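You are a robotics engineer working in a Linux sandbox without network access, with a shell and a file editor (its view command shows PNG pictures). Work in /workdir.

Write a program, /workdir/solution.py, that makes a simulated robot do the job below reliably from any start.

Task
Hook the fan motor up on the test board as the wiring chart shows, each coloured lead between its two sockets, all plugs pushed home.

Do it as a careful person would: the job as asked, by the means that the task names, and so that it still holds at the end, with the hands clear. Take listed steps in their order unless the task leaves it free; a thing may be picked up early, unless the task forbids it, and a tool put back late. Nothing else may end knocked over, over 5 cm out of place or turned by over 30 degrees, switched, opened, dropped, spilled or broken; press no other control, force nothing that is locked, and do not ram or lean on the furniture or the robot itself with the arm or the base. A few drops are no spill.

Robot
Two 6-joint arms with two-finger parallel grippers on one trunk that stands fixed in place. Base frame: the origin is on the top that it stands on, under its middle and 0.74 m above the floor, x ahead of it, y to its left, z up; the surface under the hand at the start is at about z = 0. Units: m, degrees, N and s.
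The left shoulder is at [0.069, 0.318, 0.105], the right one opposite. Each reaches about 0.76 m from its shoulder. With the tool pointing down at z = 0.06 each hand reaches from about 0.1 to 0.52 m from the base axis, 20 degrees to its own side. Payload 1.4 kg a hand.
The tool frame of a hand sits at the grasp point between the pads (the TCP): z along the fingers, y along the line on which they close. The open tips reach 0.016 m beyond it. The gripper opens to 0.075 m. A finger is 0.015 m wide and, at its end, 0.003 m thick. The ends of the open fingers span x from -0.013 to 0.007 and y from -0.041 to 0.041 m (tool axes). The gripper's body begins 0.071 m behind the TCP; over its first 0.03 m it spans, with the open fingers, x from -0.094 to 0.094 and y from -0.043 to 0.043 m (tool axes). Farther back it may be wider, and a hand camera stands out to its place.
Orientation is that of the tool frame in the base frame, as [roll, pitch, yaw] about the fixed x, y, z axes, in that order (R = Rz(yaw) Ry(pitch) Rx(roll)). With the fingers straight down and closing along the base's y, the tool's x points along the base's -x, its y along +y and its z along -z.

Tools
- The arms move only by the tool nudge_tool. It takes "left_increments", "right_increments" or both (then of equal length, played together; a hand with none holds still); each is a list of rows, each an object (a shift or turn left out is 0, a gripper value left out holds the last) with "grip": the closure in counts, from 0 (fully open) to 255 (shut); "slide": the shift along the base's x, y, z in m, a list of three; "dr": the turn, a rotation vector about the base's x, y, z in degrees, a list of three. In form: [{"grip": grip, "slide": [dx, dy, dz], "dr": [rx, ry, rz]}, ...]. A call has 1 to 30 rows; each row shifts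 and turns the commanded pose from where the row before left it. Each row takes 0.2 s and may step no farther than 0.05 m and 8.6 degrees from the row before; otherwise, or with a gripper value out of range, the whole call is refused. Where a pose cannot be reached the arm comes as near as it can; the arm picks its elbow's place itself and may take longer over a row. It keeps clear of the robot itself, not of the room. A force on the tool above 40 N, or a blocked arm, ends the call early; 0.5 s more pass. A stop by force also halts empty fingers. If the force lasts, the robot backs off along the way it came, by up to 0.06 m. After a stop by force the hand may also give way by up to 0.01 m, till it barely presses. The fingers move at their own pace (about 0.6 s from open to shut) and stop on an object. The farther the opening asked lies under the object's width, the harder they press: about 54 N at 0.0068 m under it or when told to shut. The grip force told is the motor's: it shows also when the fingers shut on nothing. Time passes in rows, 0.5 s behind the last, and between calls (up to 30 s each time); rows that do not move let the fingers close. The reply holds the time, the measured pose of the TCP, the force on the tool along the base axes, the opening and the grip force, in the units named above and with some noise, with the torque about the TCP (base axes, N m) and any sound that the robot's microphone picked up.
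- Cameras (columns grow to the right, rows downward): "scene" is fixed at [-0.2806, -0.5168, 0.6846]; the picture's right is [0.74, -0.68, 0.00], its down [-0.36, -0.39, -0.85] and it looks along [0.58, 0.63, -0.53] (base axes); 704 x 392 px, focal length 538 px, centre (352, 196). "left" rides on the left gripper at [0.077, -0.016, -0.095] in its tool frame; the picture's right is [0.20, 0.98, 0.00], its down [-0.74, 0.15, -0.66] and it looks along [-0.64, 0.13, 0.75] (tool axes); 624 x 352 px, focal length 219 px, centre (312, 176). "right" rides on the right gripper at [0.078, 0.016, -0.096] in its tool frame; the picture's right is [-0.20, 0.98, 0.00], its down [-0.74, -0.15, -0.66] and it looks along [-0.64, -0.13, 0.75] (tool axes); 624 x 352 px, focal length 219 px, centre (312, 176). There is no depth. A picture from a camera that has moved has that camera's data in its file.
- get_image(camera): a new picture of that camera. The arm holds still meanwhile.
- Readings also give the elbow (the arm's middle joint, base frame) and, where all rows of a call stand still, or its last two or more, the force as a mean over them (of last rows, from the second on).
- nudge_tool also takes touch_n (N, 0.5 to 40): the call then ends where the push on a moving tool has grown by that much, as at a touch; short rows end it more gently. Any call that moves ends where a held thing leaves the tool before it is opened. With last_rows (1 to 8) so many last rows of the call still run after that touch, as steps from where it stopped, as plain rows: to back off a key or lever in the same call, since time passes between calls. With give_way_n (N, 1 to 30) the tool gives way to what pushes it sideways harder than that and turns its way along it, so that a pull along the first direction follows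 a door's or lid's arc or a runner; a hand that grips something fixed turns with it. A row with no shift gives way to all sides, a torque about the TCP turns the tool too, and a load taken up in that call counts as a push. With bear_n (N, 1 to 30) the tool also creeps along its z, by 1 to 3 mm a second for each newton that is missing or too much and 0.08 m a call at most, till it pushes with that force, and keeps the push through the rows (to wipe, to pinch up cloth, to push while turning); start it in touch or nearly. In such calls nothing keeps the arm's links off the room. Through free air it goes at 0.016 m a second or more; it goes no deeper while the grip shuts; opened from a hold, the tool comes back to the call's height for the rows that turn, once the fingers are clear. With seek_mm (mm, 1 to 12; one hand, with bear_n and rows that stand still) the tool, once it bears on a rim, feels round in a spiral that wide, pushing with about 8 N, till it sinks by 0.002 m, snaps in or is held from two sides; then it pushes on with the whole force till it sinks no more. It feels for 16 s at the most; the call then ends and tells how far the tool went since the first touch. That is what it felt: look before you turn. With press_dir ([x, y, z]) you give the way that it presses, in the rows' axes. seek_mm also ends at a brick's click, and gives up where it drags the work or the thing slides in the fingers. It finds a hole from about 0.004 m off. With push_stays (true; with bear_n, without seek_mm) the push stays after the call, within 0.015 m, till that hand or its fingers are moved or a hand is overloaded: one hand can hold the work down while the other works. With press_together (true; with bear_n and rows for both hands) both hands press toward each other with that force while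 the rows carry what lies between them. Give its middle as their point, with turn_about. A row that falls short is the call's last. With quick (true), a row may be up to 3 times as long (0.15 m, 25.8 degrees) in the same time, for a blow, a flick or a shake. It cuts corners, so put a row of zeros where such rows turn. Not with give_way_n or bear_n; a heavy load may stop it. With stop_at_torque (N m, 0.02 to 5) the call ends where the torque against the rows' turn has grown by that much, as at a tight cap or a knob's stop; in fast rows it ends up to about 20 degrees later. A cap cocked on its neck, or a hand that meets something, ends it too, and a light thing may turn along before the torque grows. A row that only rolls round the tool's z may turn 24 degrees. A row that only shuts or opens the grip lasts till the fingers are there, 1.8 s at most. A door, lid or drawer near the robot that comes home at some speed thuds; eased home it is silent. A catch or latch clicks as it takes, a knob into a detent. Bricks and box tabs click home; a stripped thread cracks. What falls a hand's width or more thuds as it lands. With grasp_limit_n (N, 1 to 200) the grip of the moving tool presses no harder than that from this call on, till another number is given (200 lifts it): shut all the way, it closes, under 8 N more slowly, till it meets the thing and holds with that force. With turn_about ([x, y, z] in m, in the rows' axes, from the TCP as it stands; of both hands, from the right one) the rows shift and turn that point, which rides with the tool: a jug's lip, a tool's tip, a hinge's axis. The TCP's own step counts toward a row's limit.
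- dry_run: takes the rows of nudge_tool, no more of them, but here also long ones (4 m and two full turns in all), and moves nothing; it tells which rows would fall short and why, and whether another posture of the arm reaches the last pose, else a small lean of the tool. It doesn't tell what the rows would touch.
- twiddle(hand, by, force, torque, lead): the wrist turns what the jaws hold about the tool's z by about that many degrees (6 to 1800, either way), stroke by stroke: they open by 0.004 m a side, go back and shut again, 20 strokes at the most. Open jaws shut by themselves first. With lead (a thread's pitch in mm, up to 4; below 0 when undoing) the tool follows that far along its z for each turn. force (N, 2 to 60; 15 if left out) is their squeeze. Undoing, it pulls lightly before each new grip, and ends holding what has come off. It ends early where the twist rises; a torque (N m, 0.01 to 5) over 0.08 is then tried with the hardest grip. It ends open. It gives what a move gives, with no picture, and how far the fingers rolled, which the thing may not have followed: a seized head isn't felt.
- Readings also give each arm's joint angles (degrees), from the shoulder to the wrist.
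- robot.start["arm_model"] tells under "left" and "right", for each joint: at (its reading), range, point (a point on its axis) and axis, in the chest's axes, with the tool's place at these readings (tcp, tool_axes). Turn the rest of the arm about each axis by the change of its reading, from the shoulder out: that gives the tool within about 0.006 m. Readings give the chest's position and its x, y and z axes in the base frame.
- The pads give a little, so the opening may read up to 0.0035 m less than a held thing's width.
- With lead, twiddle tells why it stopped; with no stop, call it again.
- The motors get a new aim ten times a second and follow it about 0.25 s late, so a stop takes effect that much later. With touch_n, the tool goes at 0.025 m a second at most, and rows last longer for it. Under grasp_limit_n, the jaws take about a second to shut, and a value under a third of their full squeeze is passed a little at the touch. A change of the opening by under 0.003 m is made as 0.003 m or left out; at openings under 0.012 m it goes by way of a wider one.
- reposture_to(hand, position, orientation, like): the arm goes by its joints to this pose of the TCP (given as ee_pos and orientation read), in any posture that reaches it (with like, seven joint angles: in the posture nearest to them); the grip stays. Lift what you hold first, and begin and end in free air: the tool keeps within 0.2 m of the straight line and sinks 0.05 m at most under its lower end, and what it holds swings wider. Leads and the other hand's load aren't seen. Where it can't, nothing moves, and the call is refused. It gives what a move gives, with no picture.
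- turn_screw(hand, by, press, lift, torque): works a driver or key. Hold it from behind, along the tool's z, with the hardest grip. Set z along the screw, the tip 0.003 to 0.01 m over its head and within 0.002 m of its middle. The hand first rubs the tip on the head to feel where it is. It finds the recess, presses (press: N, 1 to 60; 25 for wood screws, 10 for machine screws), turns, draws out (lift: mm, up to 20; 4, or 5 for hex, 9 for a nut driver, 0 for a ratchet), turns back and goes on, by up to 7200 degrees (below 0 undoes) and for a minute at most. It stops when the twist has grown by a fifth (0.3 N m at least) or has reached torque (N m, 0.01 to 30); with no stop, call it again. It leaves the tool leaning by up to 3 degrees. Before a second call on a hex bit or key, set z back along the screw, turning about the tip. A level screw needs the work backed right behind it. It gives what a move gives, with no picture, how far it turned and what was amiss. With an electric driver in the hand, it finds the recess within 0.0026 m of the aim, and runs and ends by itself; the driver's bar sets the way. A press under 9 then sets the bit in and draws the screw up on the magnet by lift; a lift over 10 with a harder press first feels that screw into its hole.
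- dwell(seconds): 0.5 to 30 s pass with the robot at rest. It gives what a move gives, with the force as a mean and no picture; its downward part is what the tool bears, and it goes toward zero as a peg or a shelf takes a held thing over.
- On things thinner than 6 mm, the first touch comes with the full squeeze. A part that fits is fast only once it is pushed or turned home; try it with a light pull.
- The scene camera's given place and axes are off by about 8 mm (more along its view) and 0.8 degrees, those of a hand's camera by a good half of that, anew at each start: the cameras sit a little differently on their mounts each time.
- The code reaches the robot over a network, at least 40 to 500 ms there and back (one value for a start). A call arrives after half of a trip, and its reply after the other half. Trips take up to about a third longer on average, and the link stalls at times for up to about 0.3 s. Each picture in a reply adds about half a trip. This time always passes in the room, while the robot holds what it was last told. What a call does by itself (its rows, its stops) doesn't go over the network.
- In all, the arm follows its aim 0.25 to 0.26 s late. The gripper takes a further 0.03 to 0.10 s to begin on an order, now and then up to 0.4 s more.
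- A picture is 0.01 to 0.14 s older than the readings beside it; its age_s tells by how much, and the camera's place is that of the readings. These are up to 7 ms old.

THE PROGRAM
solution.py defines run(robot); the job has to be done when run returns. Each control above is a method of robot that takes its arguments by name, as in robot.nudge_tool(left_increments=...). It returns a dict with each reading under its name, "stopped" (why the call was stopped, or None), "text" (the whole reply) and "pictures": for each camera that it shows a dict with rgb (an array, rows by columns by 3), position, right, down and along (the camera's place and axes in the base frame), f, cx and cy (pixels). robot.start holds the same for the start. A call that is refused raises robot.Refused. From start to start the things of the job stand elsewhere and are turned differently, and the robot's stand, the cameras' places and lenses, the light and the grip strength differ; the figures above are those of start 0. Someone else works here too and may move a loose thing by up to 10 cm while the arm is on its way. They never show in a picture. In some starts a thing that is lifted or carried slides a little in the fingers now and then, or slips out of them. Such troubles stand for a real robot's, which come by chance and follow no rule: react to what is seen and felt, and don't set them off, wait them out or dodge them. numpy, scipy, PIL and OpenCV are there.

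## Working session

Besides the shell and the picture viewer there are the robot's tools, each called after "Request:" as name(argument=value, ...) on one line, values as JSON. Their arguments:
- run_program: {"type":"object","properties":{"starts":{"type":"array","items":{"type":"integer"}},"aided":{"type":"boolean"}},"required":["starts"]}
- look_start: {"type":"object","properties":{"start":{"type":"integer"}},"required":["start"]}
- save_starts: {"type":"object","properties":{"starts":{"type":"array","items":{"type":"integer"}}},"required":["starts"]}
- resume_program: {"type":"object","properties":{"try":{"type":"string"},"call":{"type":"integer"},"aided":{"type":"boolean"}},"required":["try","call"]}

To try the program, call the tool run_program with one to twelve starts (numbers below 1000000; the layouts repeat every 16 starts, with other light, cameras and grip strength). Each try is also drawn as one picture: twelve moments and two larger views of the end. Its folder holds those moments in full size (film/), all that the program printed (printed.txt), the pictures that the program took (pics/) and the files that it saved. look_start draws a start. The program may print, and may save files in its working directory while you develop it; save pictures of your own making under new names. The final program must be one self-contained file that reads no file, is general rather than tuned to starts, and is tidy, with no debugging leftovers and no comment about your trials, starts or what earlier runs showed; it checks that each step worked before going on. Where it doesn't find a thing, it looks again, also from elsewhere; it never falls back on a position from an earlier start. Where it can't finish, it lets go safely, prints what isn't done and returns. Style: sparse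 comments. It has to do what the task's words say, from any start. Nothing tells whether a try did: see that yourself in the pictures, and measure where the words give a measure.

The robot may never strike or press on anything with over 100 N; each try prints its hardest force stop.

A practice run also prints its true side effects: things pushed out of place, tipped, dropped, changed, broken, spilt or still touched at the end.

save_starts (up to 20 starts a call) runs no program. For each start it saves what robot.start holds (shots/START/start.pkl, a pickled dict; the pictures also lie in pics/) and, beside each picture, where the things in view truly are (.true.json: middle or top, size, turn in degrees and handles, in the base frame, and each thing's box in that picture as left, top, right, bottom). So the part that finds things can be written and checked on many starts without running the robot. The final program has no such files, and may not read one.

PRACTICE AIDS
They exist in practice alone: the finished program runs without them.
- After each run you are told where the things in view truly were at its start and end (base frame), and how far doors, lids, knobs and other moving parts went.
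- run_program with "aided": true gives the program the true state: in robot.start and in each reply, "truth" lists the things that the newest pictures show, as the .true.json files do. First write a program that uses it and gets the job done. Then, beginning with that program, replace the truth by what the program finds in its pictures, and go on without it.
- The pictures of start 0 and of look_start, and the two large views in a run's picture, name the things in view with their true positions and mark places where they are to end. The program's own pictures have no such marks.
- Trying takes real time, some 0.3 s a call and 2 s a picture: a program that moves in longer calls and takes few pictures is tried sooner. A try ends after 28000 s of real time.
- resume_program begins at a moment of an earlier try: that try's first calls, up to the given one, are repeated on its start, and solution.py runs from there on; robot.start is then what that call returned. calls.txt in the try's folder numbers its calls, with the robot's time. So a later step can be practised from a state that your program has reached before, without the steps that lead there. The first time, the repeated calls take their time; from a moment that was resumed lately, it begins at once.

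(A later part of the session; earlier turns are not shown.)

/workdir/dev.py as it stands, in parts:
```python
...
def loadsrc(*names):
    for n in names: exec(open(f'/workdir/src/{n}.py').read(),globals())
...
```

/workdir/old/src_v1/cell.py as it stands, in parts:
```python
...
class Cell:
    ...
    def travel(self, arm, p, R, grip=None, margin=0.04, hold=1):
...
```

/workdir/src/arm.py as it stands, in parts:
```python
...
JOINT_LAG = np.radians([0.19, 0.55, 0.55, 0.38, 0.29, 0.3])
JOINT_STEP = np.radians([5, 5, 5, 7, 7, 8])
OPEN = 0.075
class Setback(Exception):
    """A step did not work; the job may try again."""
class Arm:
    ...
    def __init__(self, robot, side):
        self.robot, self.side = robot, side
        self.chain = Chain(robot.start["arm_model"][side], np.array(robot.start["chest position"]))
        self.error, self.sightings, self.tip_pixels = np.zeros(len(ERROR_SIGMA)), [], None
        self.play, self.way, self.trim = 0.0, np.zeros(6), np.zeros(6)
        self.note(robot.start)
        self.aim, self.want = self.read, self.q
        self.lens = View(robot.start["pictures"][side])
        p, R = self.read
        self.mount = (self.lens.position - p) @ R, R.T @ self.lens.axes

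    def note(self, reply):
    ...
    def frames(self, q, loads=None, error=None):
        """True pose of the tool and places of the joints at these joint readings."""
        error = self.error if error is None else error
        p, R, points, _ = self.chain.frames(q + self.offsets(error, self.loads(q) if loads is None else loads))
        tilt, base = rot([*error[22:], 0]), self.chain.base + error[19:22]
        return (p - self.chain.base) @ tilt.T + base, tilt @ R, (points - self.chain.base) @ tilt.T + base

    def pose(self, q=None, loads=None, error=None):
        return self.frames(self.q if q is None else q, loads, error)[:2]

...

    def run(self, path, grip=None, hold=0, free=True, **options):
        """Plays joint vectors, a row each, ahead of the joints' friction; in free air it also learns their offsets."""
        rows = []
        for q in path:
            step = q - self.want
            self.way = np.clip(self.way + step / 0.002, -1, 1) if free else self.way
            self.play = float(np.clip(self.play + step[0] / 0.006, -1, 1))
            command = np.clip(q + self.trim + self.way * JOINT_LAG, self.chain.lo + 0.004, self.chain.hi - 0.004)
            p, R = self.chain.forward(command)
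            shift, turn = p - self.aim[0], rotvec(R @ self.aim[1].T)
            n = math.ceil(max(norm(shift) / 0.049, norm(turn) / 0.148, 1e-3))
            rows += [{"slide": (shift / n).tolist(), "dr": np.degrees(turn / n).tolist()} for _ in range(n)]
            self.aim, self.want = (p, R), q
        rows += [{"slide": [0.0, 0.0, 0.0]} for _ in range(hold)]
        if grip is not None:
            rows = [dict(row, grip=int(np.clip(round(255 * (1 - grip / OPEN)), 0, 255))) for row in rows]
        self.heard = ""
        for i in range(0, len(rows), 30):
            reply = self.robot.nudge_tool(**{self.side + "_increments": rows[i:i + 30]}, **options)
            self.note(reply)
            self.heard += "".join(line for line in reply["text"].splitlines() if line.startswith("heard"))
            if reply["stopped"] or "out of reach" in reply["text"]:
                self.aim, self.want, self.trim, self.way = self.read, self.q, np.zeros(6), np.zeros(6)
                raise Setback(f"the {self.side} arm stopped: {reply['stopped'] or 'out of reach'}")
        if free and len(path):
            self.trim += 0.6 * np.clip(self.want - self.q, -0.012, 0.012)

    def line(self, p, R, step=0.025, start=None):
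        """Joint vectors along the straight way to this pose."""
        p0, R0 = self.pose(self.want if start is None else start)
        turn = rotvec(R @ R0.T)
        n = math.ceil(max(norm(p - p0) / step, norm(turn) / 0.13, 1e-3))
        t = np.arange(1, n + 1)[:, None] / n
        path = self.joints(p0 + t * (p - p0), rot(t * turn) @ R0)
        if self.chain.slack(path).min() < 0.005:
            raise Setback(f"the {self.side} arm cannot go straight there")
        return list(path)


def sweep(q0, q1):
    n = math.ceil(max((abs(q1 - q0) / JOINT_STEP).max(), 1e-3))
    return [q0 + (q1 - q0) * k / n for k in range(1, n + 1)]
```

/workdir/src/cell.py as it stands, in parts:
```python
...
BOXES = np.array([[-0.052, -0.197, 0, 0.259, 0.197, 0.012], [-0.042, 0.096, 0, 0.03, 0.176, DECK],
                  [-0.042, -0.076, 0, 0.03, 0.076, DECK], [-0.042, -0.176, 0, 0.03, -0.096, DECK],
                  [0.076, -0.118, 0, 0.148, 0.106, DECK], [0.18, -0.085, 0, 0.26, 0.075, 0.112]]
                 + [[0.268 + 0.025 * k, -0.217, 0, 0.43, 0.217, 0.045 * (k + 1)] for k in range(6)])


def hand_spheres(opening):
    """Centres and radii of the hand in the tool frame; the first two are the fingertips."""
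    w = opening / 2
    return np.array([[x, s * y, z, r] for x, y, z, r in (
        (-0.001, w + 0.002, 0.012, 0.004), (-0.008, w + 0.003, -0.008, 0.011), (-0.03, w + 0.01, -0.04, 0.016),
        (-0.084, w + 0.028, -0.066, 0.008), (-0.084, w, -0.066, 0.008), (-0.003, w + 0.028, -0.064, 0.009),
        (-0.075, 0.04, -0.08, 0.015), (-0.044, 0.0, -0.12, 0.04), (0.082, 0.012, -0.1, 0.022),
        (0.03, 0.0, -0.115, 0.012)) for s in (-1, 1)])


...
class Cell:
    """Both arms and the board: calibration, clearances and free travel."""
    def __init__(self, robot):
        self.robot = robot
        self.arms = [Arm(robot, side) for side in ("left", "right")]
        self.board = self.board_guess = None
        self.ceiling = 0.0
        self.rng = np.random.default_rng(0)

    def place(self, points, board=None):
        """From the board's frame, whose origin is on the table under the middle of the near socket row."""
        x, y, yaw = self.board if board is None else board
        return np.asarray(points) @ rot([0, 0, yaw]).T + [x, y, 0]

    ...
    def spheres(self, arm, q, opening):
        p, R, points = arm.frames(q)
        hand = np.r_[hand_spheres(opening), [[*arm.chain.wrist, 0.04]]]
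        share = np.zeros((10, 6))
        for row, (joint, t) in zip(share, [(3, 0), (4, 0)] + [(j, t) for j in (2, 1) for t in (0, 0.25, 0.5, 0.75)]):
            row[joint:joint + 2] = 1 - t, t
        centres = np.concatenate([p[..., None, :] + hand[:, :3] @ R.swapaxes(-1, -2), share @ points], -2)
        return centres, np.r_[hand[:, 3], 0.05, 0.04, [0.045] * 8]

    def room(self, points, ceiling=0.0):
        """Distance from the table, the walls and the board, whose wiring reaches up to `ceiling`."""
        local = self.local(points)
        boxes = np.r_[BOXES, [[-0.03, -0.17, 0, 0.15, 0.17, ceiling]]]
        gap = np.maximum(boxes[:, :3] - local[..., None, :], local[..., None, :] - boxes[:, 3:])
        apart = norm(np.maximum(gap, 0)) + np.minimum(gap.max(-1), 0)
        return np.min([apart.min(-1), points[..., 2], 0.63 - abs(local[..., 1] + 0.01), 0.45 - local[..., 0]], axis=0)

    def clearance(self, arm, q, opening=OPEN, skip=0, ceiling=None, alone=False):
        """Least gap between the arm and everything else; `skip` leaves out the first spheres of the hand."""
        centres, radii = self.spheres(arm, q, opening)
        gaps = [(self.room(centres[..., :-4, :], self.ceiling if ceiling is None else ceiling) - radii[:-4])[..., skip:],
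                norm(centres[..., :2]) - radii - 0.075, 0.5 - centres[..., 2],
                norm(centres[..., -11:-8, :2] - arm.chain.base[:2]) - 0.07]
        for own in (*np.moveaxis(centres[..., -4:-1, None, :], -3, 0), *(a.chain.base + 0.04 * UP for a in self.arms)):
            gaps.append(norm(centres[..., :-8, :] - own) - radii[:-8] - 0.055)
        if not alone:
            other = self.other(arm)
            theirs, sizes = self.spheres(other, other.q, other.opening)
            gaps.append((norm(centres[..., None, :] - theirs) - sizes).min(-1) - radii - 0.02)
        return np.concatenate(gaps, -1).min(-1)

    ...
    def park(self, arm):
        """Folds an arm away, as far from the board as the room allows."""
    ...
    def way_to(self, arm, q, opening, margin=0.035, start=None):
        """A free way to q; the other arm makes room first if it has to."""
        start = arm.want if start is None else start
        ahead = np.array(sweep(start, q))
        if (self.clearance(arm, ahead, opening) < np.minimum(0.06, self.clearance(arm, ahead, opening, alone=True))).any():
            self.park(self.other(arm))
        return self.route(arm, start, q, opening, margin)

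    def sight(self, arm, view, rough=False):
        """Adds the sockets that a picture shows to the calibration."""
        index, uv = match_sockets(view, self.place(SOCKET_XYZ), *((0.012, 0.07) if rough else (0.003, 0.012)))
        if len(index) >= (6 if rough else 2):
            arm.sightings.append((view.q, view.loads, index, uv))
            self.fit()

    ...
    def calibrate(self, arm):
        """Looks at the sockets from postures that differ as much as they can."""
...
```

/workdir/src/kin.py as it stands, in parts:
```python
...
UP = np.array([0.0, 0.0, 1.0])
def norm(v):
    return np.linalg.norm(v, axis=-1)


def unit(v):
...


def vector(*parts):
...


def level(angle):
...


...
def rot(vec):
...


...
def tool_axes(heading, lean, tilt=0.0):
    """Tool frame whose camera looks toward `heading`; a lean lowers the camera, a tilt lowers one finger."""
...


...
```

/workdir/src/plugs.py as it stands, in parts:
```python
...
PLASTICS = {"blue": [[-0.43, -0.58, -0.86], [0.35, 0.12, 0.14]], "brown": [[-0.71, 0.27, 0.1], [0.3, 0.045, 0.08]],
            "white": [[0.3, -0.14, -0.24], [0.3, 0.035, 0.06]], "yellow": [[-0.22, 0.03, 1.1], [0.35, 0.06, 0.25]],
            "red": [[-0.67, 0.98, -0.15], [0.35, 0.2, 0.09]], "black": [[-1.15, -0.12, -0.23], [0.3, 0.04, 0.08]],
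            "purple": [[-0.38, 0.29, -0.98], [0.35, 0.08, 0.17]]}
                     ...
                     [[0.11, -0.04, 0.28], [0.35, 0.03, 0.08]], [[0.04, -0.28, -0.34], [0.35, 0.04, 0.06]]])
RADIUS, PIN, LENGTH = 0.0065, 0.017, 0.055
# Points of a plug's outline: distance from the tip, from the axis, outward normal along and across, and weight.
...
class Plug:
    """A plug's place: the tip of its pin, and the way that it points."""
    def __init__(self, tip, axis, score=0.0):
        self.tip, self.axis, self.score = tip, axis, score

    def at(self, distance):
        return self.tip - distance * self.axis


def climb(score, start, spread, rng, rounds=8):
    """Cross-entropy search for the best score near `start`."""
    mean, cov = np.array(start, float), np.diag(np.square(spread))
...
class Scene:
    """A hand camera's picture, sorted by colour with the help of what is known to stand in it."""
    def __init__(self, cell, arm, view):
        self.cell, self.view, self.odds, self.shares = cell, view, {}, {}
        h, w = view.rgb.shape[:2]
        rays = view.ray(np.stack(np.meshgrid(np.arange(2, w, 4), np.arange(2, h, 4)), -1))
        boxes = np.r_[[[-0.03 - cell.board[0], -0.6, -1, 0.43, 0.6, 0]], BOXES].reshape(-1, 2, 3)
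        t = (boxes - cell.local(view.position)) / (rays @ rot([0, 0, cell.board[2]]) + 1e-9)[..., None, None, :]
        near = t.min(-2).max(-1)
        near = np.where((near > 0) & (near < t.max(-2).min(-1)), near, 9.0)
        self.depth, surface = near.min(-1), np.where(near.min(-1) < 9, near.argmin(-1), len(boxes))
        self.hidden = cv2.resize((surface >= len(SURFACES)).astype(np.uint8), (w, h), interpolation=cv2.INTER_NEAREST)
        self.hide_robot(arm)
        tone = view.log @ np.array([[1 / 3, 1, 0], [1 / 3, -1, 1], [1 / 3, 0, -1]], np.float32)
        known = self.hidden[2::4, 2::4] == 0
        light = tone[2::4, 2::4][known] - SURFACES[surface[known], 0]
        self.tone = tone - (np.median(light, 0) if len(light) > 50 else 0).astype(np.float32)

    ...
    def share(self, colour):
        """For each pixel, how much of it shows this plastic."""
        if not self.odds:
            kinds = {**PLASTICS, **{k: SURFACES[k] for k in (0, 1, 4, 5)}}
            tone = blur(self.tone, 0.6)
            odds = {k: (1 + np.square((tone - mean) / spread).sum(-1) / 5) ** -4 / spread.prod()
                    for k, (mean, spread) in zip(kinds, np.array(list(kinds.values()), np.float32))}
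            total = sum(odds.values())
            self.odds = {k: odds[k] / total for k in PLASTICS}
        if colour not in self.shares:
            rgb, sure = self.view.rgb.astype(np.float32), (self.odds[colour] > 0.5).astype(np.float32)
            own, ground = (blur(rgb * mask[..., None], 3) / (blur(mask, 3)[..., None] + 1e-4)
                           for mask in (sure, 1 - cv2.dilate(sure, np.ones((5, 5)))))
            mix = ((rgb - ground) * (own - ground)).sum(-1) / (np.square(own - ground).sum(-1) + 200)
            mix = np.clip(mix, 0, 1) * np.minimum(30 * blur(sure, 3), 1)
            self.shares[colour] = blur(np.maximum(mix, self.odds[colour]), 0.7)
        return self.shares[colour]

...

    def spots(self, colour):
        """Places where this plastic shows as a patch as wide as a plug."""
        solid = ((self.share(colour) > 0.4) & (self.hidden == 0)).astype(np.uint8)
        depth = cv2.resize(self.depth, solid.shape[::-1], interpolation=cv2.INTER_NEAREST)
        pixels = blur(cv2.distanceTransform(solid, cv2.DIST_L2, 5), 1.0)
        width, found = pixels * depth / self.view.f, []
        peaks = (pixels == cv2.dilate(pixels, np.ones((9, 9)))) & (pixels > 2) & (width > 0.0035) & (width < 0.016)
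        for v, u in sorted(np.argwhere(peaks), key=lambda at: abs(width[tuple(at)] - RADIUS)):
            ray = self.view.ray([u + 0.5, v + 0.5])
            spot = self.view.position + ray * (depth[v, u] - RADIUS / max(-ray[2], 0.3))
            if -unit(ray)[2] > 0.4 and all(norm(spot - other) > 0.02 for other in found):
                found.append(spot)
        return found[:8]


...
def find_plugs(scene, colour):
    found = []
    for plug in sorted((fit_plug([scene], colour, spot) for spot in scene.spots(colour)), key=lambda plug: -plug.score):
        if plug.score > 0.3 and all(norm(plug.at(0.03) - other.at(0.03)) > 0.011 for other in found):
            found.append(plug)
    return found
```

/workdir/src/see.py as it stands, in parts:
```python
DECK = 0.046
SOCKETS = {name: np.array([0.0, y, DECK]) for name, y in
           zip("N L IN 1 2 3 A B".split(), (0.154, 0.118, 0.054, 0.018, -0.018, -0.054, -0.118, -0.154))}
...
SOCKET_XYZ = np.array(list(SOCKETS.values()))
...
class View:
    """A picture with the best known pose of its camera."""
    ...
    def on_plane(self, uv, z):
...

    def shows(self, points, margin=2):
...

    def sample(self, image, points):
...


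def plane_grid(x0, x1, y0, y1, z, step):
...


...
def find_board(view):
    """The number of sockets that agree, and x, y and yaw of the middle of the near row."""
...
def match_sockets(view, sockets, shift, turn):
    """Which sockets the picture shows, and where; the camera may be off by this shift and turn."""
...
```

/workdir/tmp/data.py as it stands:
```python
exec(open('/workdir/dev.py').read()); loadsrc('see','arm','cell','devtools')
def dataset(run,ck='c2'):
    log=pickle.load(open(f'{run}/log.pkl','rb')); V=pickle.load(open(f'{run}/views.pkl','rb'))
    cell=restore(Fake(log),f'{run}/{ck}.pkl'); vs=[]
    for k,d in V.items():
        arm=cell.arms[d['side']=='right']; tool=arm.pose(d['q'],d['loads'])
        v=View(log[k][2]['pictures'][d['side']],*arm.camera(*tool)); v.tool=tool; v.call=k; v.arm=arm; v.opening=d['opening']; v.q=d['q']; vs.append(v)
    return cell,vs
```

View /workdir/tmp/a.png

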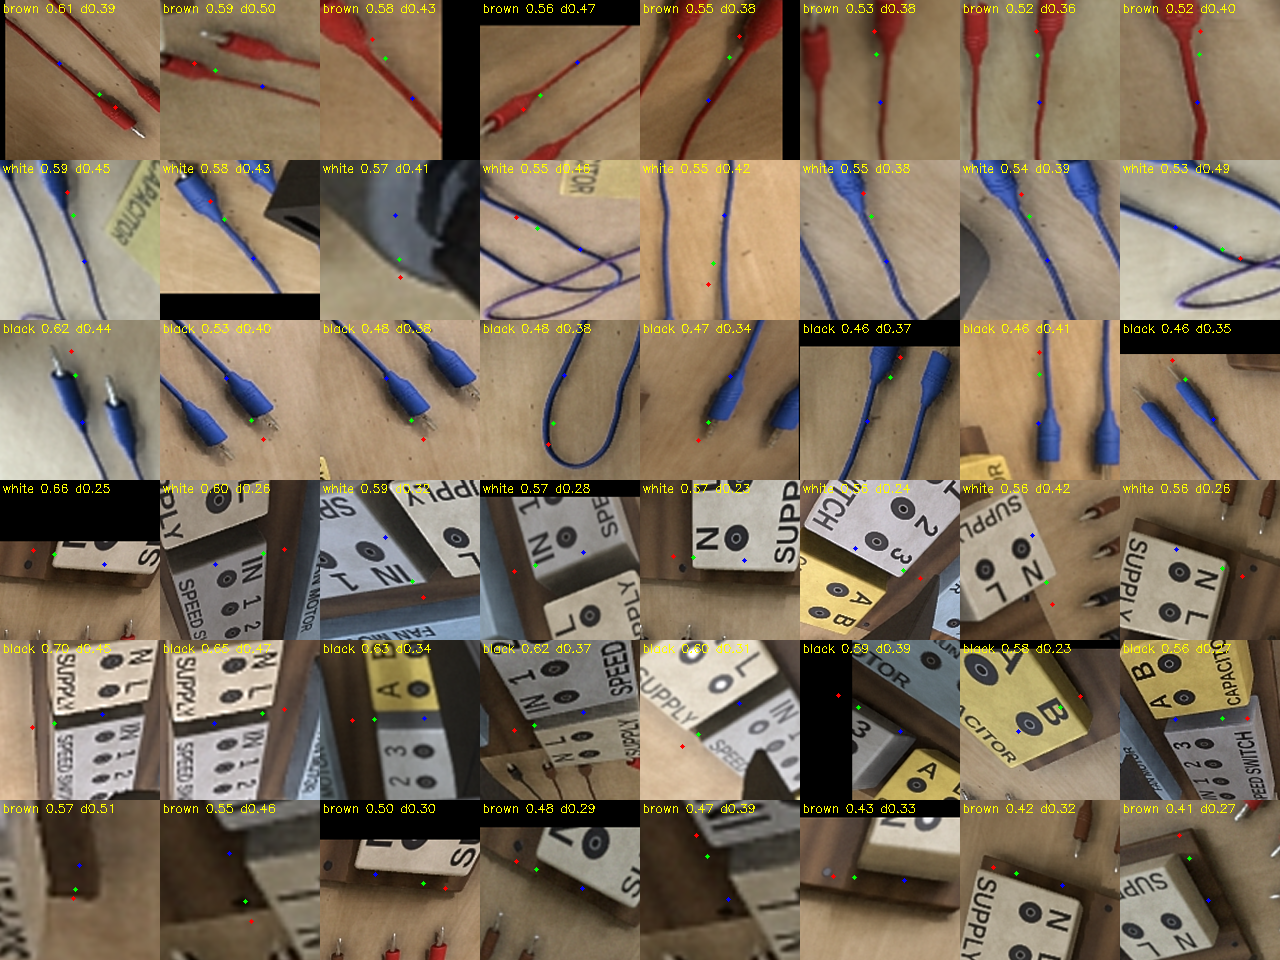

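```bash
cd /workdir && mkdir -p old/src_v3 && cp src/*.py old/src_v3/ && python3 - <<'E'
def sub(f,*pairs):
    s=open(f).read()
    for a,b in zip(pairs[::2],pairs[1::2]):
        assert s.count(a)==1,(f,a,s.count(a)); s=s.replace(a,b)
    open(f,'w').write(s)
sub('src/arm.py',
"JOINT_STEP =","JOINT_STIFFNESS = np.array([80, 80, 80, 11, 11, 11])\nJOINT_STEP =",
"        self.note(robot.start)\n","        self.held = self.tether = None\n        self.note(robot.start)\n",
"def run(self, path, grip=None, hold=0, free=True, **options):","def run(self, path, grip=None, hold=0, free=True, lead=True, **options):",
"-1, 1) if free else self.way","-1, 1) if lead else self.way",
"""        return list(path)

""","""        return list(path)

    @staticmethod
    def run_up(path):
        \"\"\"Backs every joint off first, so that friction acts the same way all along the path.\"\"\"
        return [path[0], path[0] - np.where(path[-1] - path[0] < -0.002, -0.008, 0.008), *path]

    def press(self, q, point, force):
        \"\"\"The joint aims that make the soft arm, at q, push with this force at a point of the tool's frame.\"\"\"
        p, R, points, axes = self.chain.frames(q)
        return q + (np.cross((p + R @ point)[..., None, :] - points, force) * axes).sum(-1) / JOINT_STIFFNESS

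    def where(self, point):
        p, R = self.pose()
        return p + R @ point

""")
sub('src/cell.py',
"self.ceiling = 0.0\n","self.boxes, self.ceiling = BOXES, 0.0\n",
"        hand = np.r_[hand_spheres(opening), [[*arm.chain.wrist, 0.04]]]\n",
"        load = [0, 0, 0, 0] if arm.held is None else [*arm.held.tip, 0.004]\n        hand = np.r_[[load], hand_spheres(opening), [[*arm.chain.wrist, 0.04]]]\n",
"boxes = np.r_[BOXES, [[-0.03","boxes = np.r_[self.boxes, [[-0.03",
"        if not alone:\n","        if arm.tether is not None:\n            gaps.append(TETHER - norm(centres[..., :1, :] - arm.tether))\n        if not alone:\n",
"def hand_spheres","TETHER = 0.36\n\n\ndef hand_spheres",
"for k in range(6)])\n\n\nTETHER","for k in range(6)])\nTETHER",
"    def sight(self",'''    def travel(self, arm, q, grip=None, height=None, then=()):
        """Goes up, across and down again to q."""
        def ladder(end):
            p, R = arm.pose(end)
            rise = (max(self.ceiling, 0.06) + 0.05 if height is None else height) - p[2]
            steps = arm.joints(p + np.linspace(0, max(rise, 0), 2 + int(max(rise, 0) / 0.03))[1:, None] * UP, R)
            return [end, *steps[np.cumprod(arm.chain.slack(steps) > 0.04) * (rise > 0.005) > 0]]

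        up, down = ladder(arm.want), ladder(q)
        across = self.way_to(arm, down[-1], arm.opening if grip is None else grip, 0.02, up[-1])
        if grip is not None and len(up) > 1:
            arm.run(up[1:])
            up = up[-1:]
        arm.run([*up[1:], *across, *down[-2::-1], *then], grip)

    def sight(self''')
sub('src/plugs.py',
"0.43, 0.6, 0]], BOXES]","0.43, 0.6, 0]], cell.boxes]",
"rgb, sure = self.view.rgb.astype(np.float32), (self.odds[colour] > 0.5).astype(np.float32)",
"rgb = self.view.rgb.astype(np.float32)\n            sure = cv2.morphologyEx((self.odds[colour] > 0.5).astype(np.float32), cv2.MORPH_OPEN, np.ones((3, 3)))",
"if -unit(ray)[2] > 0.4 and all(","if -unit(ray)[2] > 0.35 and norm(spot - self.view.position) < RANGE and all(",
"RADIUS, PIN, LENGTH = 0.0065, 0.017, 0.055","RADIUS, PIN, HOLD = 0.0065, 0.017, 0.033\nRANGE = 0.35",
"        self.tip, self.axis, self.score = tip, axis, score\n","        self.tip, self.axis, self.score, self.scenes = tip, axis, score, []\n",
"        return self.tip - distance * self.axis\n","        return self.tip - distance * self.axis\n\n    def near(self, other, gap=0.012):\n        return norm(self.at(HOLD) - other.at(HOLD)) < gap\n",
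"    def spots(self, colour):",'''    def covers(self, points):
        """Whether the picture would show a plug there."""
        ray = points - self.view.position
        free = 1 - cv2.dilate(self.hidden, np.ones((15, 15), np.uint8))
        return (self.view.shows(points, 12) & (norm(ray) < RANGE - 0.03) & (-unit(ray)[:, 2] > 0.4)
                & (self.view.sample(free, points[None])[0] > 0))

    def spots(self, colour):''',
"plug.score > 0.3 and all(norm(plug.at(0.03) - other.at(0.03)) > 0.011 for other in found)","plug.score > 0.35 and not any(plug.near(other) for other in found)")
E
cat > src/find.py <<'E'


class Finder:
    """Keeps track of the loose plugs, and searches for them."""

    def __init__(self, cell):
        self.cell, self.known, self.duds = cell, {colour: [] for colour in PLASTICS}, []
        grid = cell.place(plane_grid(-0.33, 0.42, -0.58, 0.59, RADIUS, 0.025)).reshape(-1, 3)
        for height in (0.012, DECK):
            grid[cell.room(grid) < 0, 2] = height + RADIUS
        self.grid = grid[(cell.room(grid) > 0) & (grid[:, 0] > 0)]

    def trust(self, plug):
        """A plug's score, less what speaks against it: the print on the board, or a grip that found nothing."""
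        x, y, _ = self.cell.local(plug.at(HOLD))
        on_board = -0.05 < x < 0.16 and abs(y) < 0.185
        return plug.score - 0.15 * on_board - 0.12 * sum(plug.near(dud) for dud in self.duds)

    def trusted(self, colour, least=0.5):
        return sorted((plug for plug in self.known[colour] if self.trust(plug) > least), key=self.trust)[::-1]

    def look(self, arm):
        scene = Scene(self.cell, arm, arm.look())
        for colour, old in self.known.items():
            found = find_plugs(scene, colour)
            self.known[colour] = found + [plug for plug in old if not scene.covers(plug.at(np.c_[[PIN, 0.05]])).all()
                                          and not any(plug.near(new, 0.02) for new in found)]
        return scene

    def search(self, colour, hints, anchor):
        """Looks where a plug is most likely, then farther afield, until one shows."""
        cell, local = self.cell, self.cell.local(self.grid)
        outside = norm(np.maximum(abs(local[:, :2] - [0.1, 0]) - [0.155, 0.2], 0))
        weight = np.where(outside > 0, np.exp(-outside / 0.1), 0.2) * (0.02 if hints else 1)
        weight = weight + sum(np.exp(-norm(self.grid - hint) / 0.04) for hint in hints)
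        if anchor is not None:
            weight = weight * (norm(self.grid - anchor) < TETHER + 0.08)
        self.known[colour] = []
        outlooks = [cell.outlooks(arm, [-0.25, -0.5, 0.07], [0.3, 0.5, 0.22], self.grid, 0.95, 0.035) for arm in cell.arms]
        for k in range(12):
            options = []
            for arm, (q, seen, distance) in zip(cell.arms, outlooks):
                worth = (seen * np.clip((RANGE - distance) / 0.15, 0, 1)) @ weight / weight.sum()
                worth *= np.exp(-0.25 * abs(q - arm.q).max(1))
                options.append((worth.max(), arm, q[worth.argmax()]))
            _, arm, q = max(options, key=lambda option: option[0])
            cell.park(cell.other(arm))
            cell.travel(arm, q, OPEN, then=[q])
            scene = self.look(arm)
            if self.trusted(colour, 0.55 - 0.025 * k):
                return self.trusted(colour, 0.55 - 0.025 * k)
            weight = weight * np.where(scene.covers(self.grid), 0.1, 0.9)
            weight = weight + sum(0.05 * weight.sum() * np.exp(-norm(self.grid - plug.at(HOLD)) / 0.015)
                                  for plug in self.trusted(colour, 0.35) if plug.score > 0.35)
        raise Setback(f"no loose {colour} plug in sight")
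E
cat > src/moves.py <<'E'


GRIP = np.array([-0.002, 0.0, 0.0107])  # where a plug's axis is to pass between the pads
LEAN = 0.27  # of the hand, with the plug upright in it
HOME = 0.0177
HOVER = 0.05
RELEASE = 0.026
# Sides of the blocks against which a plug can be turned upright: x, y and the way they face.
WALLS = np.array([[x, s * y, s * facing] for s in (-1, 1) for x, y, facing in (
    (0.03, 0.158, 0), (0.03, 0.138, 0), (-0.042, 0.136, math.pi), (-0.042, 0.036, math.pi),
    (-0.024, 0.176, math.pi / 2), (0.012, 0.176, math.pi / 2))])


def in_hand(angle, point=GRIP, length=HOLD):
    axis = vector(np.sin(angle), 0, np.cos(angle))
    return Plug(point + length * axis, axis)


def angle_of(held):
    return math.atan2(held.axis[0], held.axis[2])


def strain(cell, arm, q, opening, skip=3):
    """Cost of working in these postures: near joint limits, at full stretch, or close to things."""
    slack = arm.chain.slack(q)
    cost, ok = np.full(slack.shape, np.inf), slack > 0.03
    if ok.any():
        gap = cell.clearance(arm, q[ok], opening, skip, 0.0, alone=True)
        cost[ok] = np.where(gap > 0.0, np.exp(-slack[ok] / 0.1) + 2 * np.exp(-q[ok][:, 2] / 0.25) + np.exp(-gap / 0.003), np.inf)
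    return cost


def grips(cell, arm, plug, others):
    """Ways to take a plug: cost, joint vectors, the plug's angle in the hand, and the opening."""
    angle, roll = (np.radians(a).reshape(-1, 1) for a in np.meshgrid(np.arange(-99, 100, 6), np.arange(0, 360, 10)))
    across = unit(np.cross(plug.axis, [1e-3, 0, 1]))
    y = np.cos(roll) * across + np.sin(roll) * np.cross(plug.axis, across)
    normal = np.cross(y, plug.axis)
    R = np.stack([np.sin(angle) * plug.axis + np.cos(angle) * normal, y, np.cos(angle) * plug.axis - np.sin(angle) * normal], -1)
    keep = (R[:, 2, 2] < -0.7) & (abs(y[:, 2]) < 0.36)
    R, angle, tilt = R[keep], angle[keep, 0], abs(y[keep, 2])
    p = plug.at(HOLD) - R @ GRIP
    q, options = arm.joints(p, R), []
    base = 4 * tilt + np.where(arm.chain.slack(arm.joints(p + HOVER * UP, R)) > 0.03, 0, np.inf)
    for opening, extra in ((0.035, 0), (0.027, 0.3), (0.021, 0.8)):
        tips = p[:, None] + hand_spheres(opening)[:2, :3] @ R.swapaxes(1, 2)
        blocked = np.maximum(0.0045 - cell.room(tips + 0.006 * UP), 0).sum(1)
        for other in others:
            apart = norm(tips[:, :, None] - other.at(np.c_[[0.02, 0.027, 0.034, 0.041, 0.048]])).min((1, 2))
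            blocked += 0.3 * np.maximum(0.012 - apart, 0)
        options.append((base + extra + blocked / 0.001 + strain(cell, arm, q, opening), q, angle, np.full(len(q), opening)))
    return [np.concatenate(part) for part in zip(*options)]


def pivot_path(cell, arm, held, wall):
    """Joint vectors that carry a held plug's pin against a wall until the plug stands upright."""
    angle, point = angle_of(held), held.at(HOLD)
    side = 1 if angle > LEAN else -1
    first = np.clip(angle - 0.8, LEAN, 0.66) if side > 0 else np.clip(angle + 0.8, -0.2, LEAN)
    slant, t = abs(angle - first), np.linspace(0, 1, 11)
    gap = np.interp(t, [0, 1], [max(HOLD * math.sin(slant), RADIUS) + 0.01, RADIUS - 0.002 * abs(angle - LEAN)])
    height = np.interp(t, [0.2, 1], [min(0.052, 0.029 + HOLD * math.cos(slant)), 0.0545])
    facing = wall[2] + cell.board[2]
    R = tool_axes(facing + (side < 0) * math.pi, np.interp(t, [0.2, 0.9], [first, LEAN]))
    return arm.joints(cell.place([*wall[:2], 0]) + gap[:, None] * level(facing) + height[:, None] * UP - R @ point, R)


def best_wall(cell, arm, held, stops):
    """The cost of the best wall on a way through these points, and that wall."""
    q = np.array([pivot_path(cell, arm, held, wall)[[0, 5, -1]] for wall in WALLS])
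    spots = cell.place(WALLS * [1, 1, 0])
    cost = strain(cell, arm, q, 0.012).max(1) + sum(norm(spots - stop) for stop in stops)
    return cost.min(), WALLS[cost.argmin()]


def best_heading(cell, arm, held, socket):
    """The cost of pushing a held plug into a socket, and the best frame of the tool for that."""
    heading = np.radians(np.arange(-120, 121, 7.5))
    R = tool_axes(heading, angle_of(held))
    q = arm.joints(socket + np.array([-HOME, 0.04])[:, None, None] * UP - R @ held.tip, R)
    cost = strain(cell, arm, q, RELEASE).max(0) + 0.15 * abs(heading) + 0.1 * np.nan_to_num(q[0, :, 5] ** 2)
    return cost.min(), R[cost.argmin()]


def take(cell, arm, q, angle, opening):
    """From above a plug, goes down and shuts the fingers on it."""
    p, R = arm.pose(q)
    heights = np.array([0.04, 0.028, 0.016, 0.008, 0.002, -0.002])
    path = list(arm.joints(p + heights[:, None] * UP, R))
    arm.run(arm.line(p + heights[0] * UP, R) + arm.run_up(path[:3]), opening, grasp_limit_n=200)
    arm.run(path[3:], free=False)
    arm.run([], 0, hold=4)
    if not 0.0105 < arm.opening < 0.0138:
        arm.run([], opening, hold=2)
        raise Setback("the fingers did not shut on a plug")
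    arm.held = in_hand(angle)


def pivot(cell, arm, wall):
    """Turns the plug upright in a light grip."""
    path, outward = pivot_path(cell, arm, arm.held, wall), level(wall[2] + cell.board[2])
    turned, point = angle_of(arm.held) - LEAN, arm.held.at(HOLD)
    cell.travel(arm, path[0])
    arm.run([], 0, hold=4, grasp_limit_n=3)
    force = np.interp(np.arange(len(path)), [1, 4, 10], [0, 1.0, 2.0])
    path = arm.press(path, point, -force[:, None, None] * outward)
    arm.run([*path[1:], path[-1]], free=False)
    arm.run([], 0, hold=3, grasp_limit_n=200)
    p, R = arm.pose()
    arm.held = in_hand(LEAN, point - [0.0045 * turned, 0, 0])
    arm.run(arm.line(p + 0.018 * outward + 0.015 * UP, R, start=arm.q))
    if not 0.0105 < arm.opening < 0.0138:
        raise Setback("the plug slipped off the pads")


class Insertion:
    """Brings an upright plug's pin into a socket, and pushes it home."""

    def __init__(self, cell, arm, name):
        self.cell, self.arm, self.socket = cell, arm, cell.place(SOCKETS[name])
        cost, self.R = best_heading(cell, arm, arm.held, self.socket)
        if cost == np.inf:
            raise Setback(f"socket {name} is out of reach")
        self.shift = np.zeros(3)

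    def joints(self, offset, turn=(0, 0, 0)):
        R = rot(turn) @ self.R
        q = self.arm.joints(self.socket + self.shift + offset - R @ self.arm.held.tip, R)
        if self.arm.chain.slack(q).min() < 0.005:
            raise Setback("the socket is at the edge of the arm's reach")
        return q

    def push(self, offset, force, turn=(0, 0, 0)):
        return self.arm.press(self.joints(offset, turn), self.arm.held.tip, -force * UP)

    def tip(self):
        return self.arm.where(self.arm.held.tip) - self.socket

    def land(self, spot):
        stroke = list(self.joints(spot + np.array([0.012, 0.006, 0.001])[:, None] * UP))
        self.arm.run(self.arm.run_up(stroke) + [self.push(spot - 0.002 * UP, 1.5), self.push(spot - 0.003 * UP, 2.5)], free=False)
        if self.tip()[2] > -0.003:
            self.shift -= np.clip(self.tip() - spot, -0.004, 0.004) * [0.8, 0.8, 0]

    def wiggle(self, spot, radius):
        circle = radius * level(np.arange(7) * math.pi / 3)
        self.arm.run([self.push(spot + step - 0.003 * UP, 2.5) for step in (*circle, 0)], free=False, lead=False)

    def approach(self):
        """Finds the socket in a picture, and the length of the plug by touching the block beside the socket."""
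        beside = 0.009 * self.R[:, 1] * [1, 1, 0]
        self.cell.travel(self.arm, self.joints(beside + 0.016 * UP))
        view = self.arm.look()
        sockets = self.cell.place(SOCKET_XYZ)
        index, uv = match_sockets(view, sockets, 0.002, 0.008)
        weight = np.exp(-norm(sockets[index] - self.socket) / 0.03)
        self.socket = self.socket + weight @ (view.on_plane(uv, DECK) - sockets[index]) / (weight.sum() + 0.03)
        self.land(beside)
        self.arm.look()
        self.arm.held.tip = self.arm.held.at(-self.tip()[2])

    def enter(self):
        forward = unit(self.R[:, 0] * [1, 1, 0])
        for step in (0, 0.004, -0.004, 0.008, -0.008, 0):
            self.land(step * forward)
            for radius in (0.005, 0.009):
                if self.tip()[2] > -0.003:
                    self.wiggle(step * forward, radius)
            if self.tip()[2] < -0.003:
                return
        raise Setback("the pin did not find the socket")

    def seat(self):
        """Pushes harder and harder, and rocks the plug about its tip where it sticks."""
        spot, stuck = self.tip() * [1, 1, 0], False
        for force in (6, 12, 16, 20, 24, 28, 30):
            depth = self.tip()[2]
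            aim = spot + max(depth - 0.006, -HOME) * UP
            turns = [r * level(k * math.pi / 3) for k, r in enumerate([0.06, 0.1, 0.12, 0.12, 0.12, 0.12, 0.1, 0.07, 0.04])]
            self.arm.run([self.push(aim, force, turn) for turn in [(0, 0, 0), *turns * stuck, (0, 0, 0)]], free=False, lead=False)
            if "snap" in self.arm.heard:
                return
            stuck = bool(self.tip()[2] > max(depth - 0.002, -0.012))
        if self.tip()[2] > 0.001 - HOME:
            raise Setback("the plug would not go home")


def let_go(arm):
    """Takes the load off, opens a little and draws back along the fingers."""
    p, R = arm.pose()
    arm.run([arm.q], free=False, lead=False)
    arm.held = arm.tether = None
    arm.run([], max(RELEASE, arm.opening), hold=2)
    back = arm.joints(p - np.array([0.015, 0.03, 0.05])[:, None] * R[:, 2], R)
    arm.run(back[arm.chain.slack(back) > 0.01])
E
cat > src/job.py <<'E'


# The wiring chart, with the leads that have to cross the board first.
WIRING = {"black": ("A", "RUN"), "red": ("3", "HI"), "blue": ("N", "COM"), "white": ("1", "LOW"),
          "yellow": ("2", "MID"), "brown": ("L", "IN"), "purple": ("B", "AUX")}
DETOUR = 4.0


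class Job:
    def __init__(self, robot):
        self.cell, self.seated, self.hints = Cell(robot), set(), {colour: [] for colour in WIRING}

    def prepare(self):
        cell = self.cell
        _, cell.board = find_board(View(cell.robot.start["pictures"]["scene"]))
        cell.board_guess = cell.board
        for arm in cell.arms:
            cell.calibrate(arm)
        self.finder = Finder(cell)

    def mark(self, name, seated):
        self.seated = self.seated | {name} if seated else self.seated - {name}
        posts = [[*(SOCKETS[n] - [0.006, 0.006, 0]), *(SOCKETS[n] + [0.006, 0.006, 0.036])] for n in self.seated]
        self.cell.boxes = np.array([*BOXES, *posts])
        self.cell.ceiling = 0.12 if len(self.seated) > 1 else 0.0

    def vacant(self, colour):
        return [name for name in WIRING[colour] if name not in self.seated]

    def anchor(self, colour):
        """Where the lead leaves its seated plug, if it has one."""
        return next((self.cell.place(SOCKETS[name]) + 0.04 * UP for name in WIRING[colour] if name in self.seated), None)

    def plan(self, colour, plug):
        """The best way to take a plug: cost, arm, joints, angle, opening, and its socket (None: move it only)."""
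        cell, options = self.cell, []
        others = [other for kind in self.finder.known for other in self.finder.trusted(kind)
                  if not other.near(plug) and other.near(plug, 0.06)]
        for arm in cell.arms:
            cost, q, angle, opening = grips(cell, arm, plug, others)
            if not np.isfinite(cost).any():
                continue
            sockets = {name: cell.place(SOCKETS[name]) for name in self.vacant(colour)}
            onward, name = min((best_heading(cell, arm, in_hand(LEAN), socket)[0] + 3 * norm(socket - plug.tip), name)
                               for name, socket in sockets.items())
            turning = [best_wall(cell, arm, in_hand(a), [plug.tip, sockets[name]])[0] for a in (-1.0, 1.2)]
            onward = (onward + np.where(angle < LEAN, *turning)
                      + np.interp(np.degrees(angle), [-75, -69, -51, 0, 57, 93, 99], [9, 1.2, 0.5, 0, 0, 0.7, 9]))
            cost = cost + np.minimum(onward, DETOUR) + 0.1 * np.nan_to_num(abs(q - arm.q).max(1))
            k = cost.argmin()
            options.append((cost[k], arm, q[k], angle[k], opening[k], name if onward[k] < DETOUR else None))
        return min(options, key=lambda option: option[0], default=(np.inf,))

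    def fetch(self, colour):
        """Finds a loose plug of this colour and takes it; returns the arm and the socket to go to."""
        cell, finder = self.cell, self.finder
        plugs = finder.trusted(colour) or finder.search(colour, self.hints[colour], self.anchor(colour))
        plugs = plugs[:len(self.vacant(colour))]
        self.hints[colour] = [plug.at(HOLD) for plug in plugs]
        plug, way = min(((plug, self.plan(colour, plug)) for plug in plugs), key=lambda option: option[1][0])
        for k in range(4):
            if way[0] == np.inf:
                finder.duds.append(plug)
                finder.known[colour] = []
                raise Setback(f"no way to take the {colour} plug")
            arm, (p, R) = way[1], way[1].pose(way[2])
            cell.park(cell.other(arm))
            hover = arm.joints(p + HOVER * UP, R)
            cell.travel(arm, hover, OPEN, None if k == 0 or abs(hover - arm.q).max() > 0.6 else 0, [hover])
            scene = finder.look(arm)
            fresh = [new for new in finder.known[colour] if scene.covers(new.at(np.c_[[HOLD]]))[0] and finder.trust(new) > 0.35]
            if not fresh:
                finder.known[colour] = []
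                raise Setback(f"the {colour} plug is not where it was")
            plug = min(fresh, key=lambda new: norm(new.at(HOLD) - plug.at(HOLD)))
            way = self.plan(colour, plug)
            if way[0] < np.inf and way[1] is arm and abs(way[2] - arm.joints(p, R)).max() < 0.3:
                break
        else:
            raise Setback(f"the {colour} plug does not lie still")
        mates = [other for other in finder.trusted(colour) if other is not plug] or [o for o in plugs if not o.near(plug, 0.02)]
        self.hints[colour] = [other.at(HOLD) for other in (plug, *mates[:len(self.vacant(colour)) - 1])]
        finder.known[colour] = []
        try:
            take(cell, *way[1:5])
        except Setback:
            finder.duds.append(plug)
            raise
        arm.tether = self.anchor(colour)
        self.hints[colour] = self.hints[colour][1:]
        return arm, way[5]

    def put_down(self, colour, arm):
        """Lays the held plug on a free part of the table from where it can be taken to its socket."""
        cell, count = self.cell, 3000
        p, R = arm.pose()
        now = Plug(p + R @ arm.held.tip, R @ arm.held.axis)
        angle = angle_of(arm.held)
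        lean = np.clip(angle - math.copysign(math.pi / 2, angle), -0.55, 0.65)
        heading = cell.rng.uniform(-math.pi, math.pi, count)
        spot = cell.place(cell.rng.uniform([-0.2, -0.42, RADIUS], [0.22, 0.42, RADIUS], (count, 3)))
        R, axis = tool_axes(heading, lean), -math.copysign(1, angle) * level(heading)
        rise = max(HOLD * math.cos(angle - lean) - 0.003, 0) + 0.003
        q = arm.joints(spot + rise * UP - R @ arm.held.at(HOLD), R)
        free = np.min([cell.room(spot + s * axis + 0.04 * UP) for s in (-0.05, 0, 0.04)], 0) > 0.039
        cost = strain(cell, arm, q, RELEASE) + np.where(free & (spot[:, 0] > 0.1), 0, np.inf)
        cost += 2 * norm(spot - now.tip) - 0.7 * axis @ now.axis + 3 * norm(spot - cell.place(SOCKETS[self.vacant(colour)[0]]))
        for kind in self.finder.known:
            for other in self.finder.trusted(kind):
                cost += 2 * np.exp(-(norm(spot[:, None] - other.at(np.c_[[0.01, 0.04, 0.08]])).min(1) / 0.035) ** 2)
        held, tether, arm.held, arm.tether = arm.held, arm.tether, None, None
        best, tried = (np.inf, None), []
        for k in np.argsort(cost)[:np.isfinite(cost).sum()]:
            if len(tried) < 25 and all(norm(spot[k] - spot[j]) + 0.1 * norm(axis[k] - axis[j]) > 0.05 for j in tried):
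                tried.append(k)
                way = self.plan(colour, Plug(spot[k] + HOLD * axis[k], axis[k]))
                best = min(best, (cost[k] + (way[0] + 3 * (way[5] is None) if len(way) > 1 else 20), k))
        arm.held, arm.tether = held, tether
        if best[1] is not None:
            cell.travel(arm, q[best[1]])
        self.hints[colour].append(arm.where(held.at(HOLD)))
        let_go(arm)

    def connect(self, colour):
        """Brings one plug of this lead into a socket."""
        cell = self.cell
        arm, name = self.fetch(colour)
        if name is None:
            return self.put_down(colour, arm)
        cost, wall = best_wall(cell, arm, arm.held, [arm.pose()[0], cell.place(SOCKETS[name])])
        if cost == np.inf:
            return self.put_down(colour, arm)
        arm.look()
        pivot(cell, arm, wall)
        arm.look()
        insertion = Insertion(cell, arm, name)
        insertion.approach()
        insertion.enter()
        insertion.seat()
        arm.look()
        self.mark(name, True)
        let_go(arm)

    def recover(self, colour):
        for arm in self.cell.arms:
            if arm.held is not None:
                self.hints[colour].append(arm.where(arm.held.at(HOLD)))
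                if 0.0105 < arm.opening < 0.0138:
                    self.put_down(colour, arm)
                else:
                    let_go(arm)

    def wire(self, colour, tries=8):
        for _ in range(tries):
            if self.vacant(colour):
                try:
                    self.recover(colour)
                    self.connect(colour)
                except Setback as setback:
                    print(setback)
        self.recover(colour)
        if not self.vacant(colour):
            del self.finder.known[colour]
E
cat > mk.sh <<'E'
cd /workdir; cat src/kin.py src/see.py src/arm.py src/cell.py src/plugs.py src/find.py src/moves.py src/job.py src/devtools.py $1 > solution.py; python3 -m py_compile solution.py
E
cat > tmp/g1.py <<'E'
exec(open('/workdir/tmp/data.py').read()); loadsrc('plugs','find','moves','job')
TRU,F=pickle.load(open('tmp/tf.pkl','rb'))
for r in sorted(glob.glob('/workdir/runs/021_*')):
    s=int(r.split('start')[1]); cell,vs=dataset(r); cell.boxes=BOXES
    for a in cell.arms: a.held=a.tether=None
    job=Job.__new__(Job); job.cell=cell; job.seated=set(); job.finder=Finder(cell); t=time.process_time(); out=[]
    for c in WIRING:
        d=max([x for x in TRU if x[0]==s and x[2]==c],key=lambda x:x[5]); plug=Plug(d[3],d[4]); o=c[:3]+':'
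        for n in WIRING[c]:
            job.seated=set(WIRING[c])-{n}; w=job.plan(c,plug)
            o+=' ---' if len(w)==1 else f' {w[1].side[0]}{np.degrees(w[3]):.0f}{"" if w[5] else "!"}({w[0]:.1f})'
        out.append(o)
    print(s,cell.board[:2].round(2),' | '.join(out),'%.2f'%((time.process_time()-t)/14))
E
OMP_NUM_THREADS=1 python3 tmp/g1.py
```

```text
1 [0.24 0.18] bla: l69(1.9) l69(1.6) | red: l57(1.5) l57(1.4) | blu: l93(2.7) l93(2.4) | whi: l75(2.7) l75(2.4) | yel: r93!(4.1) r93!(4.1) | bro: l57(0.8) l57(1.0) | pur: r57(0.9) r57(1.7) 0.04
10 [0.31 0.02] bla: l57(2.6) l81!(4.1) | red: l57(1.6) l69!(4.1) | blu: r-87!(4.1) r-87!(4.1) | whi: l87(2.9) l87(2.7) | yel: r57(1.5) r-99!(4.1) | bro: l57(0.8) l57(1.1) | pur: r57(0.9) r57(1.2) 0.03
11 [0.29 0.03] bla: l57(1.8) l57(1.9) | red: l57(2.6) l57(2.8) | blu: r75!(4.1) r75!(4.1) | whi: l57(1.5) l57(1.2) | yel: r63(2.6) r99!(4.2) | bro: l57(0.9) l57(1.1) | pur: r51(0.9) r51(1.3) 0.03
12 [0.31 0.22] bla: l93(2.5) l93(2.2) | red: l57(1.5) l57(1.7) | blu: l81(2.4) l81(2.5) | whi: l93(2.8) l93(2.6) | yel: r-51!(4.1) r-51!(4.1) | bro: l81(1.3) l81(1.5) | pur: l93(1.5) l93(1.8) 0.03
13 [0.28 0.23] bla: l81(2.1) l81(1.9) | red: l57(1.3) l57(1.4) | blu: l81(2.3) l81(2.2) | whi: l75(2.5) l75(2.3) | yel: l81(3.6) l81(3.6) | bro: l75(1.2) l75(1.4) | pur: l93(1.6) l93(1.7) 0.04
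14 [ 0.29 -0.07] bla: l63!(4.1) l63!(4.1) | red: l-93!(4.2) l-93!(4.2) | blu: r57(2.1) r57(2.1) | whi: l57(1.8) l57(2.1) | yel: r63(1.8) r63(1.7) | bro: l57(1.0) l57(1.2) | pur: r57(0.6) r57(0.8) 0.03
15 [0.3  0.22] bla: l87(2.3) l87(2.0) | red: l57(1.4) l57(1.5) | blu: l75(2.1) l75(2.1) | whi: l93(2.8) l93(2.6) | yel: r-57!(4.3) r-57!(4.3) | bro: l75(1.0) l75(1.3) | pur: l75(2.1) l75(2.3) 0.04
2 [0.29 0.23] bla: l87(2.3) l87(2.0) | red: l57(1.3) l57(1.4) | blu: l63(1.8) l63(1.8) | whi: l87(2.8) l87(2.5) | yel: r69!(4.1) r69!(4.1) | bro: l75(1.2) l75(1.5) | pur: l93(2.4) l93(2.5) 0.04
4 [ 0.29 -0.08] bla: l-99!(4.1) l-99!(4.1) | red: r93(3.7) r93(3.9) | blu: r57(2.1) r57(2.0) | whi: l57(3.0) l-51!(4.9) | yel: r75(1.9) r75(1.9) | bro: l57(1.0) l57(1.3) | pur: r57(0.8) r57(1.1) 0.04
5 [0.25 0.22] bla: l75(2.1) l75(1.8) | red: l57(1.6) l57(1.5) | blu: l81(2.9) l81(2.9) | whi: l87(2.1) l87(1.8) | yel: l93(2.0) l93(2.0) | bro: l69(1.2) l69(1.5) | pur: l93(1.5) l93(1.7) 0.04
6 [ 0.29 -0.17] bla: r93(3.9) r93(3.7) | red: r87(2.9) r87(3.0) | blu: r57(1.9) r57(1.9) | whi: l-51!(4.1) l-51!(4.1) | yel: r57(1.5) r57(1.5) | bro: l57(1.3) l57(2.2) | pur: r57(0.6) r57(0.8) 0.04
9 [0.25 0.22] bla: l75(2.1) l75(1.8) | red: l69(1.7) l69(1.8) | blu: r-93!(5.6) r-93!(5.6) | whi: l81(1.9) l81(1.6) | yel: r-57!(4.2) r-57!(4.2) | bro: l75(1.2) l75(1.4) | pur: l87(1.3) l87(1.5) 0.04
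```

```bash
cd /workdir && df -h . | tail -1; du -sh runs; ls runs/021_start4 runs/021_start4/pics | head -30; ls runs/021_start4/film; head -5 runs/021_start4/calls.txt | cut -c1-200; ls runs/012_start8/pics | head -8; head -3 runs/012_start8/calls.txt | cut -c1-200
```

```text
/dev/vda        252G  2.7G   79G   4% /
1.2G	runs
runs/021_start4:
c1.pkl
c2.pkl
calls.txt
film
film.png
log.pkl
pics
printed.txt
say.txt
solution.py
views.pkl

runs/021_start4/pics:
000_left.json
000_left.png
000_right.json
000_right.png
000_scene.json
000_scene.png
002_left.json
002_left.png
005_left.json
005_left.png
007_left.json
007_left.png
010_left.json
010_left.png
012_left.json
012_left.png
00_0s.png
01_7s.png
02_25s.png
03_33s.png
04_38s.png
05_45s.png
06_59s.png
07_68s.png
08_74s.png
09_83s.png
10_94s.png
11_94s.png
1 3.7 s nudge_tool
2 3.9 s get_image
3 6.9 s nudge_tool
4 7.0 s get_image
5 10.8 s nudge_tool
102_scene.json
102_scene.png
106_left.json
106_left.png
107_right.json
107_right.png
110_left.json
110_left.png
1 5.0 s nudge_tool
2 5.1 s get_image
3 8.6 s nudge_tool
```

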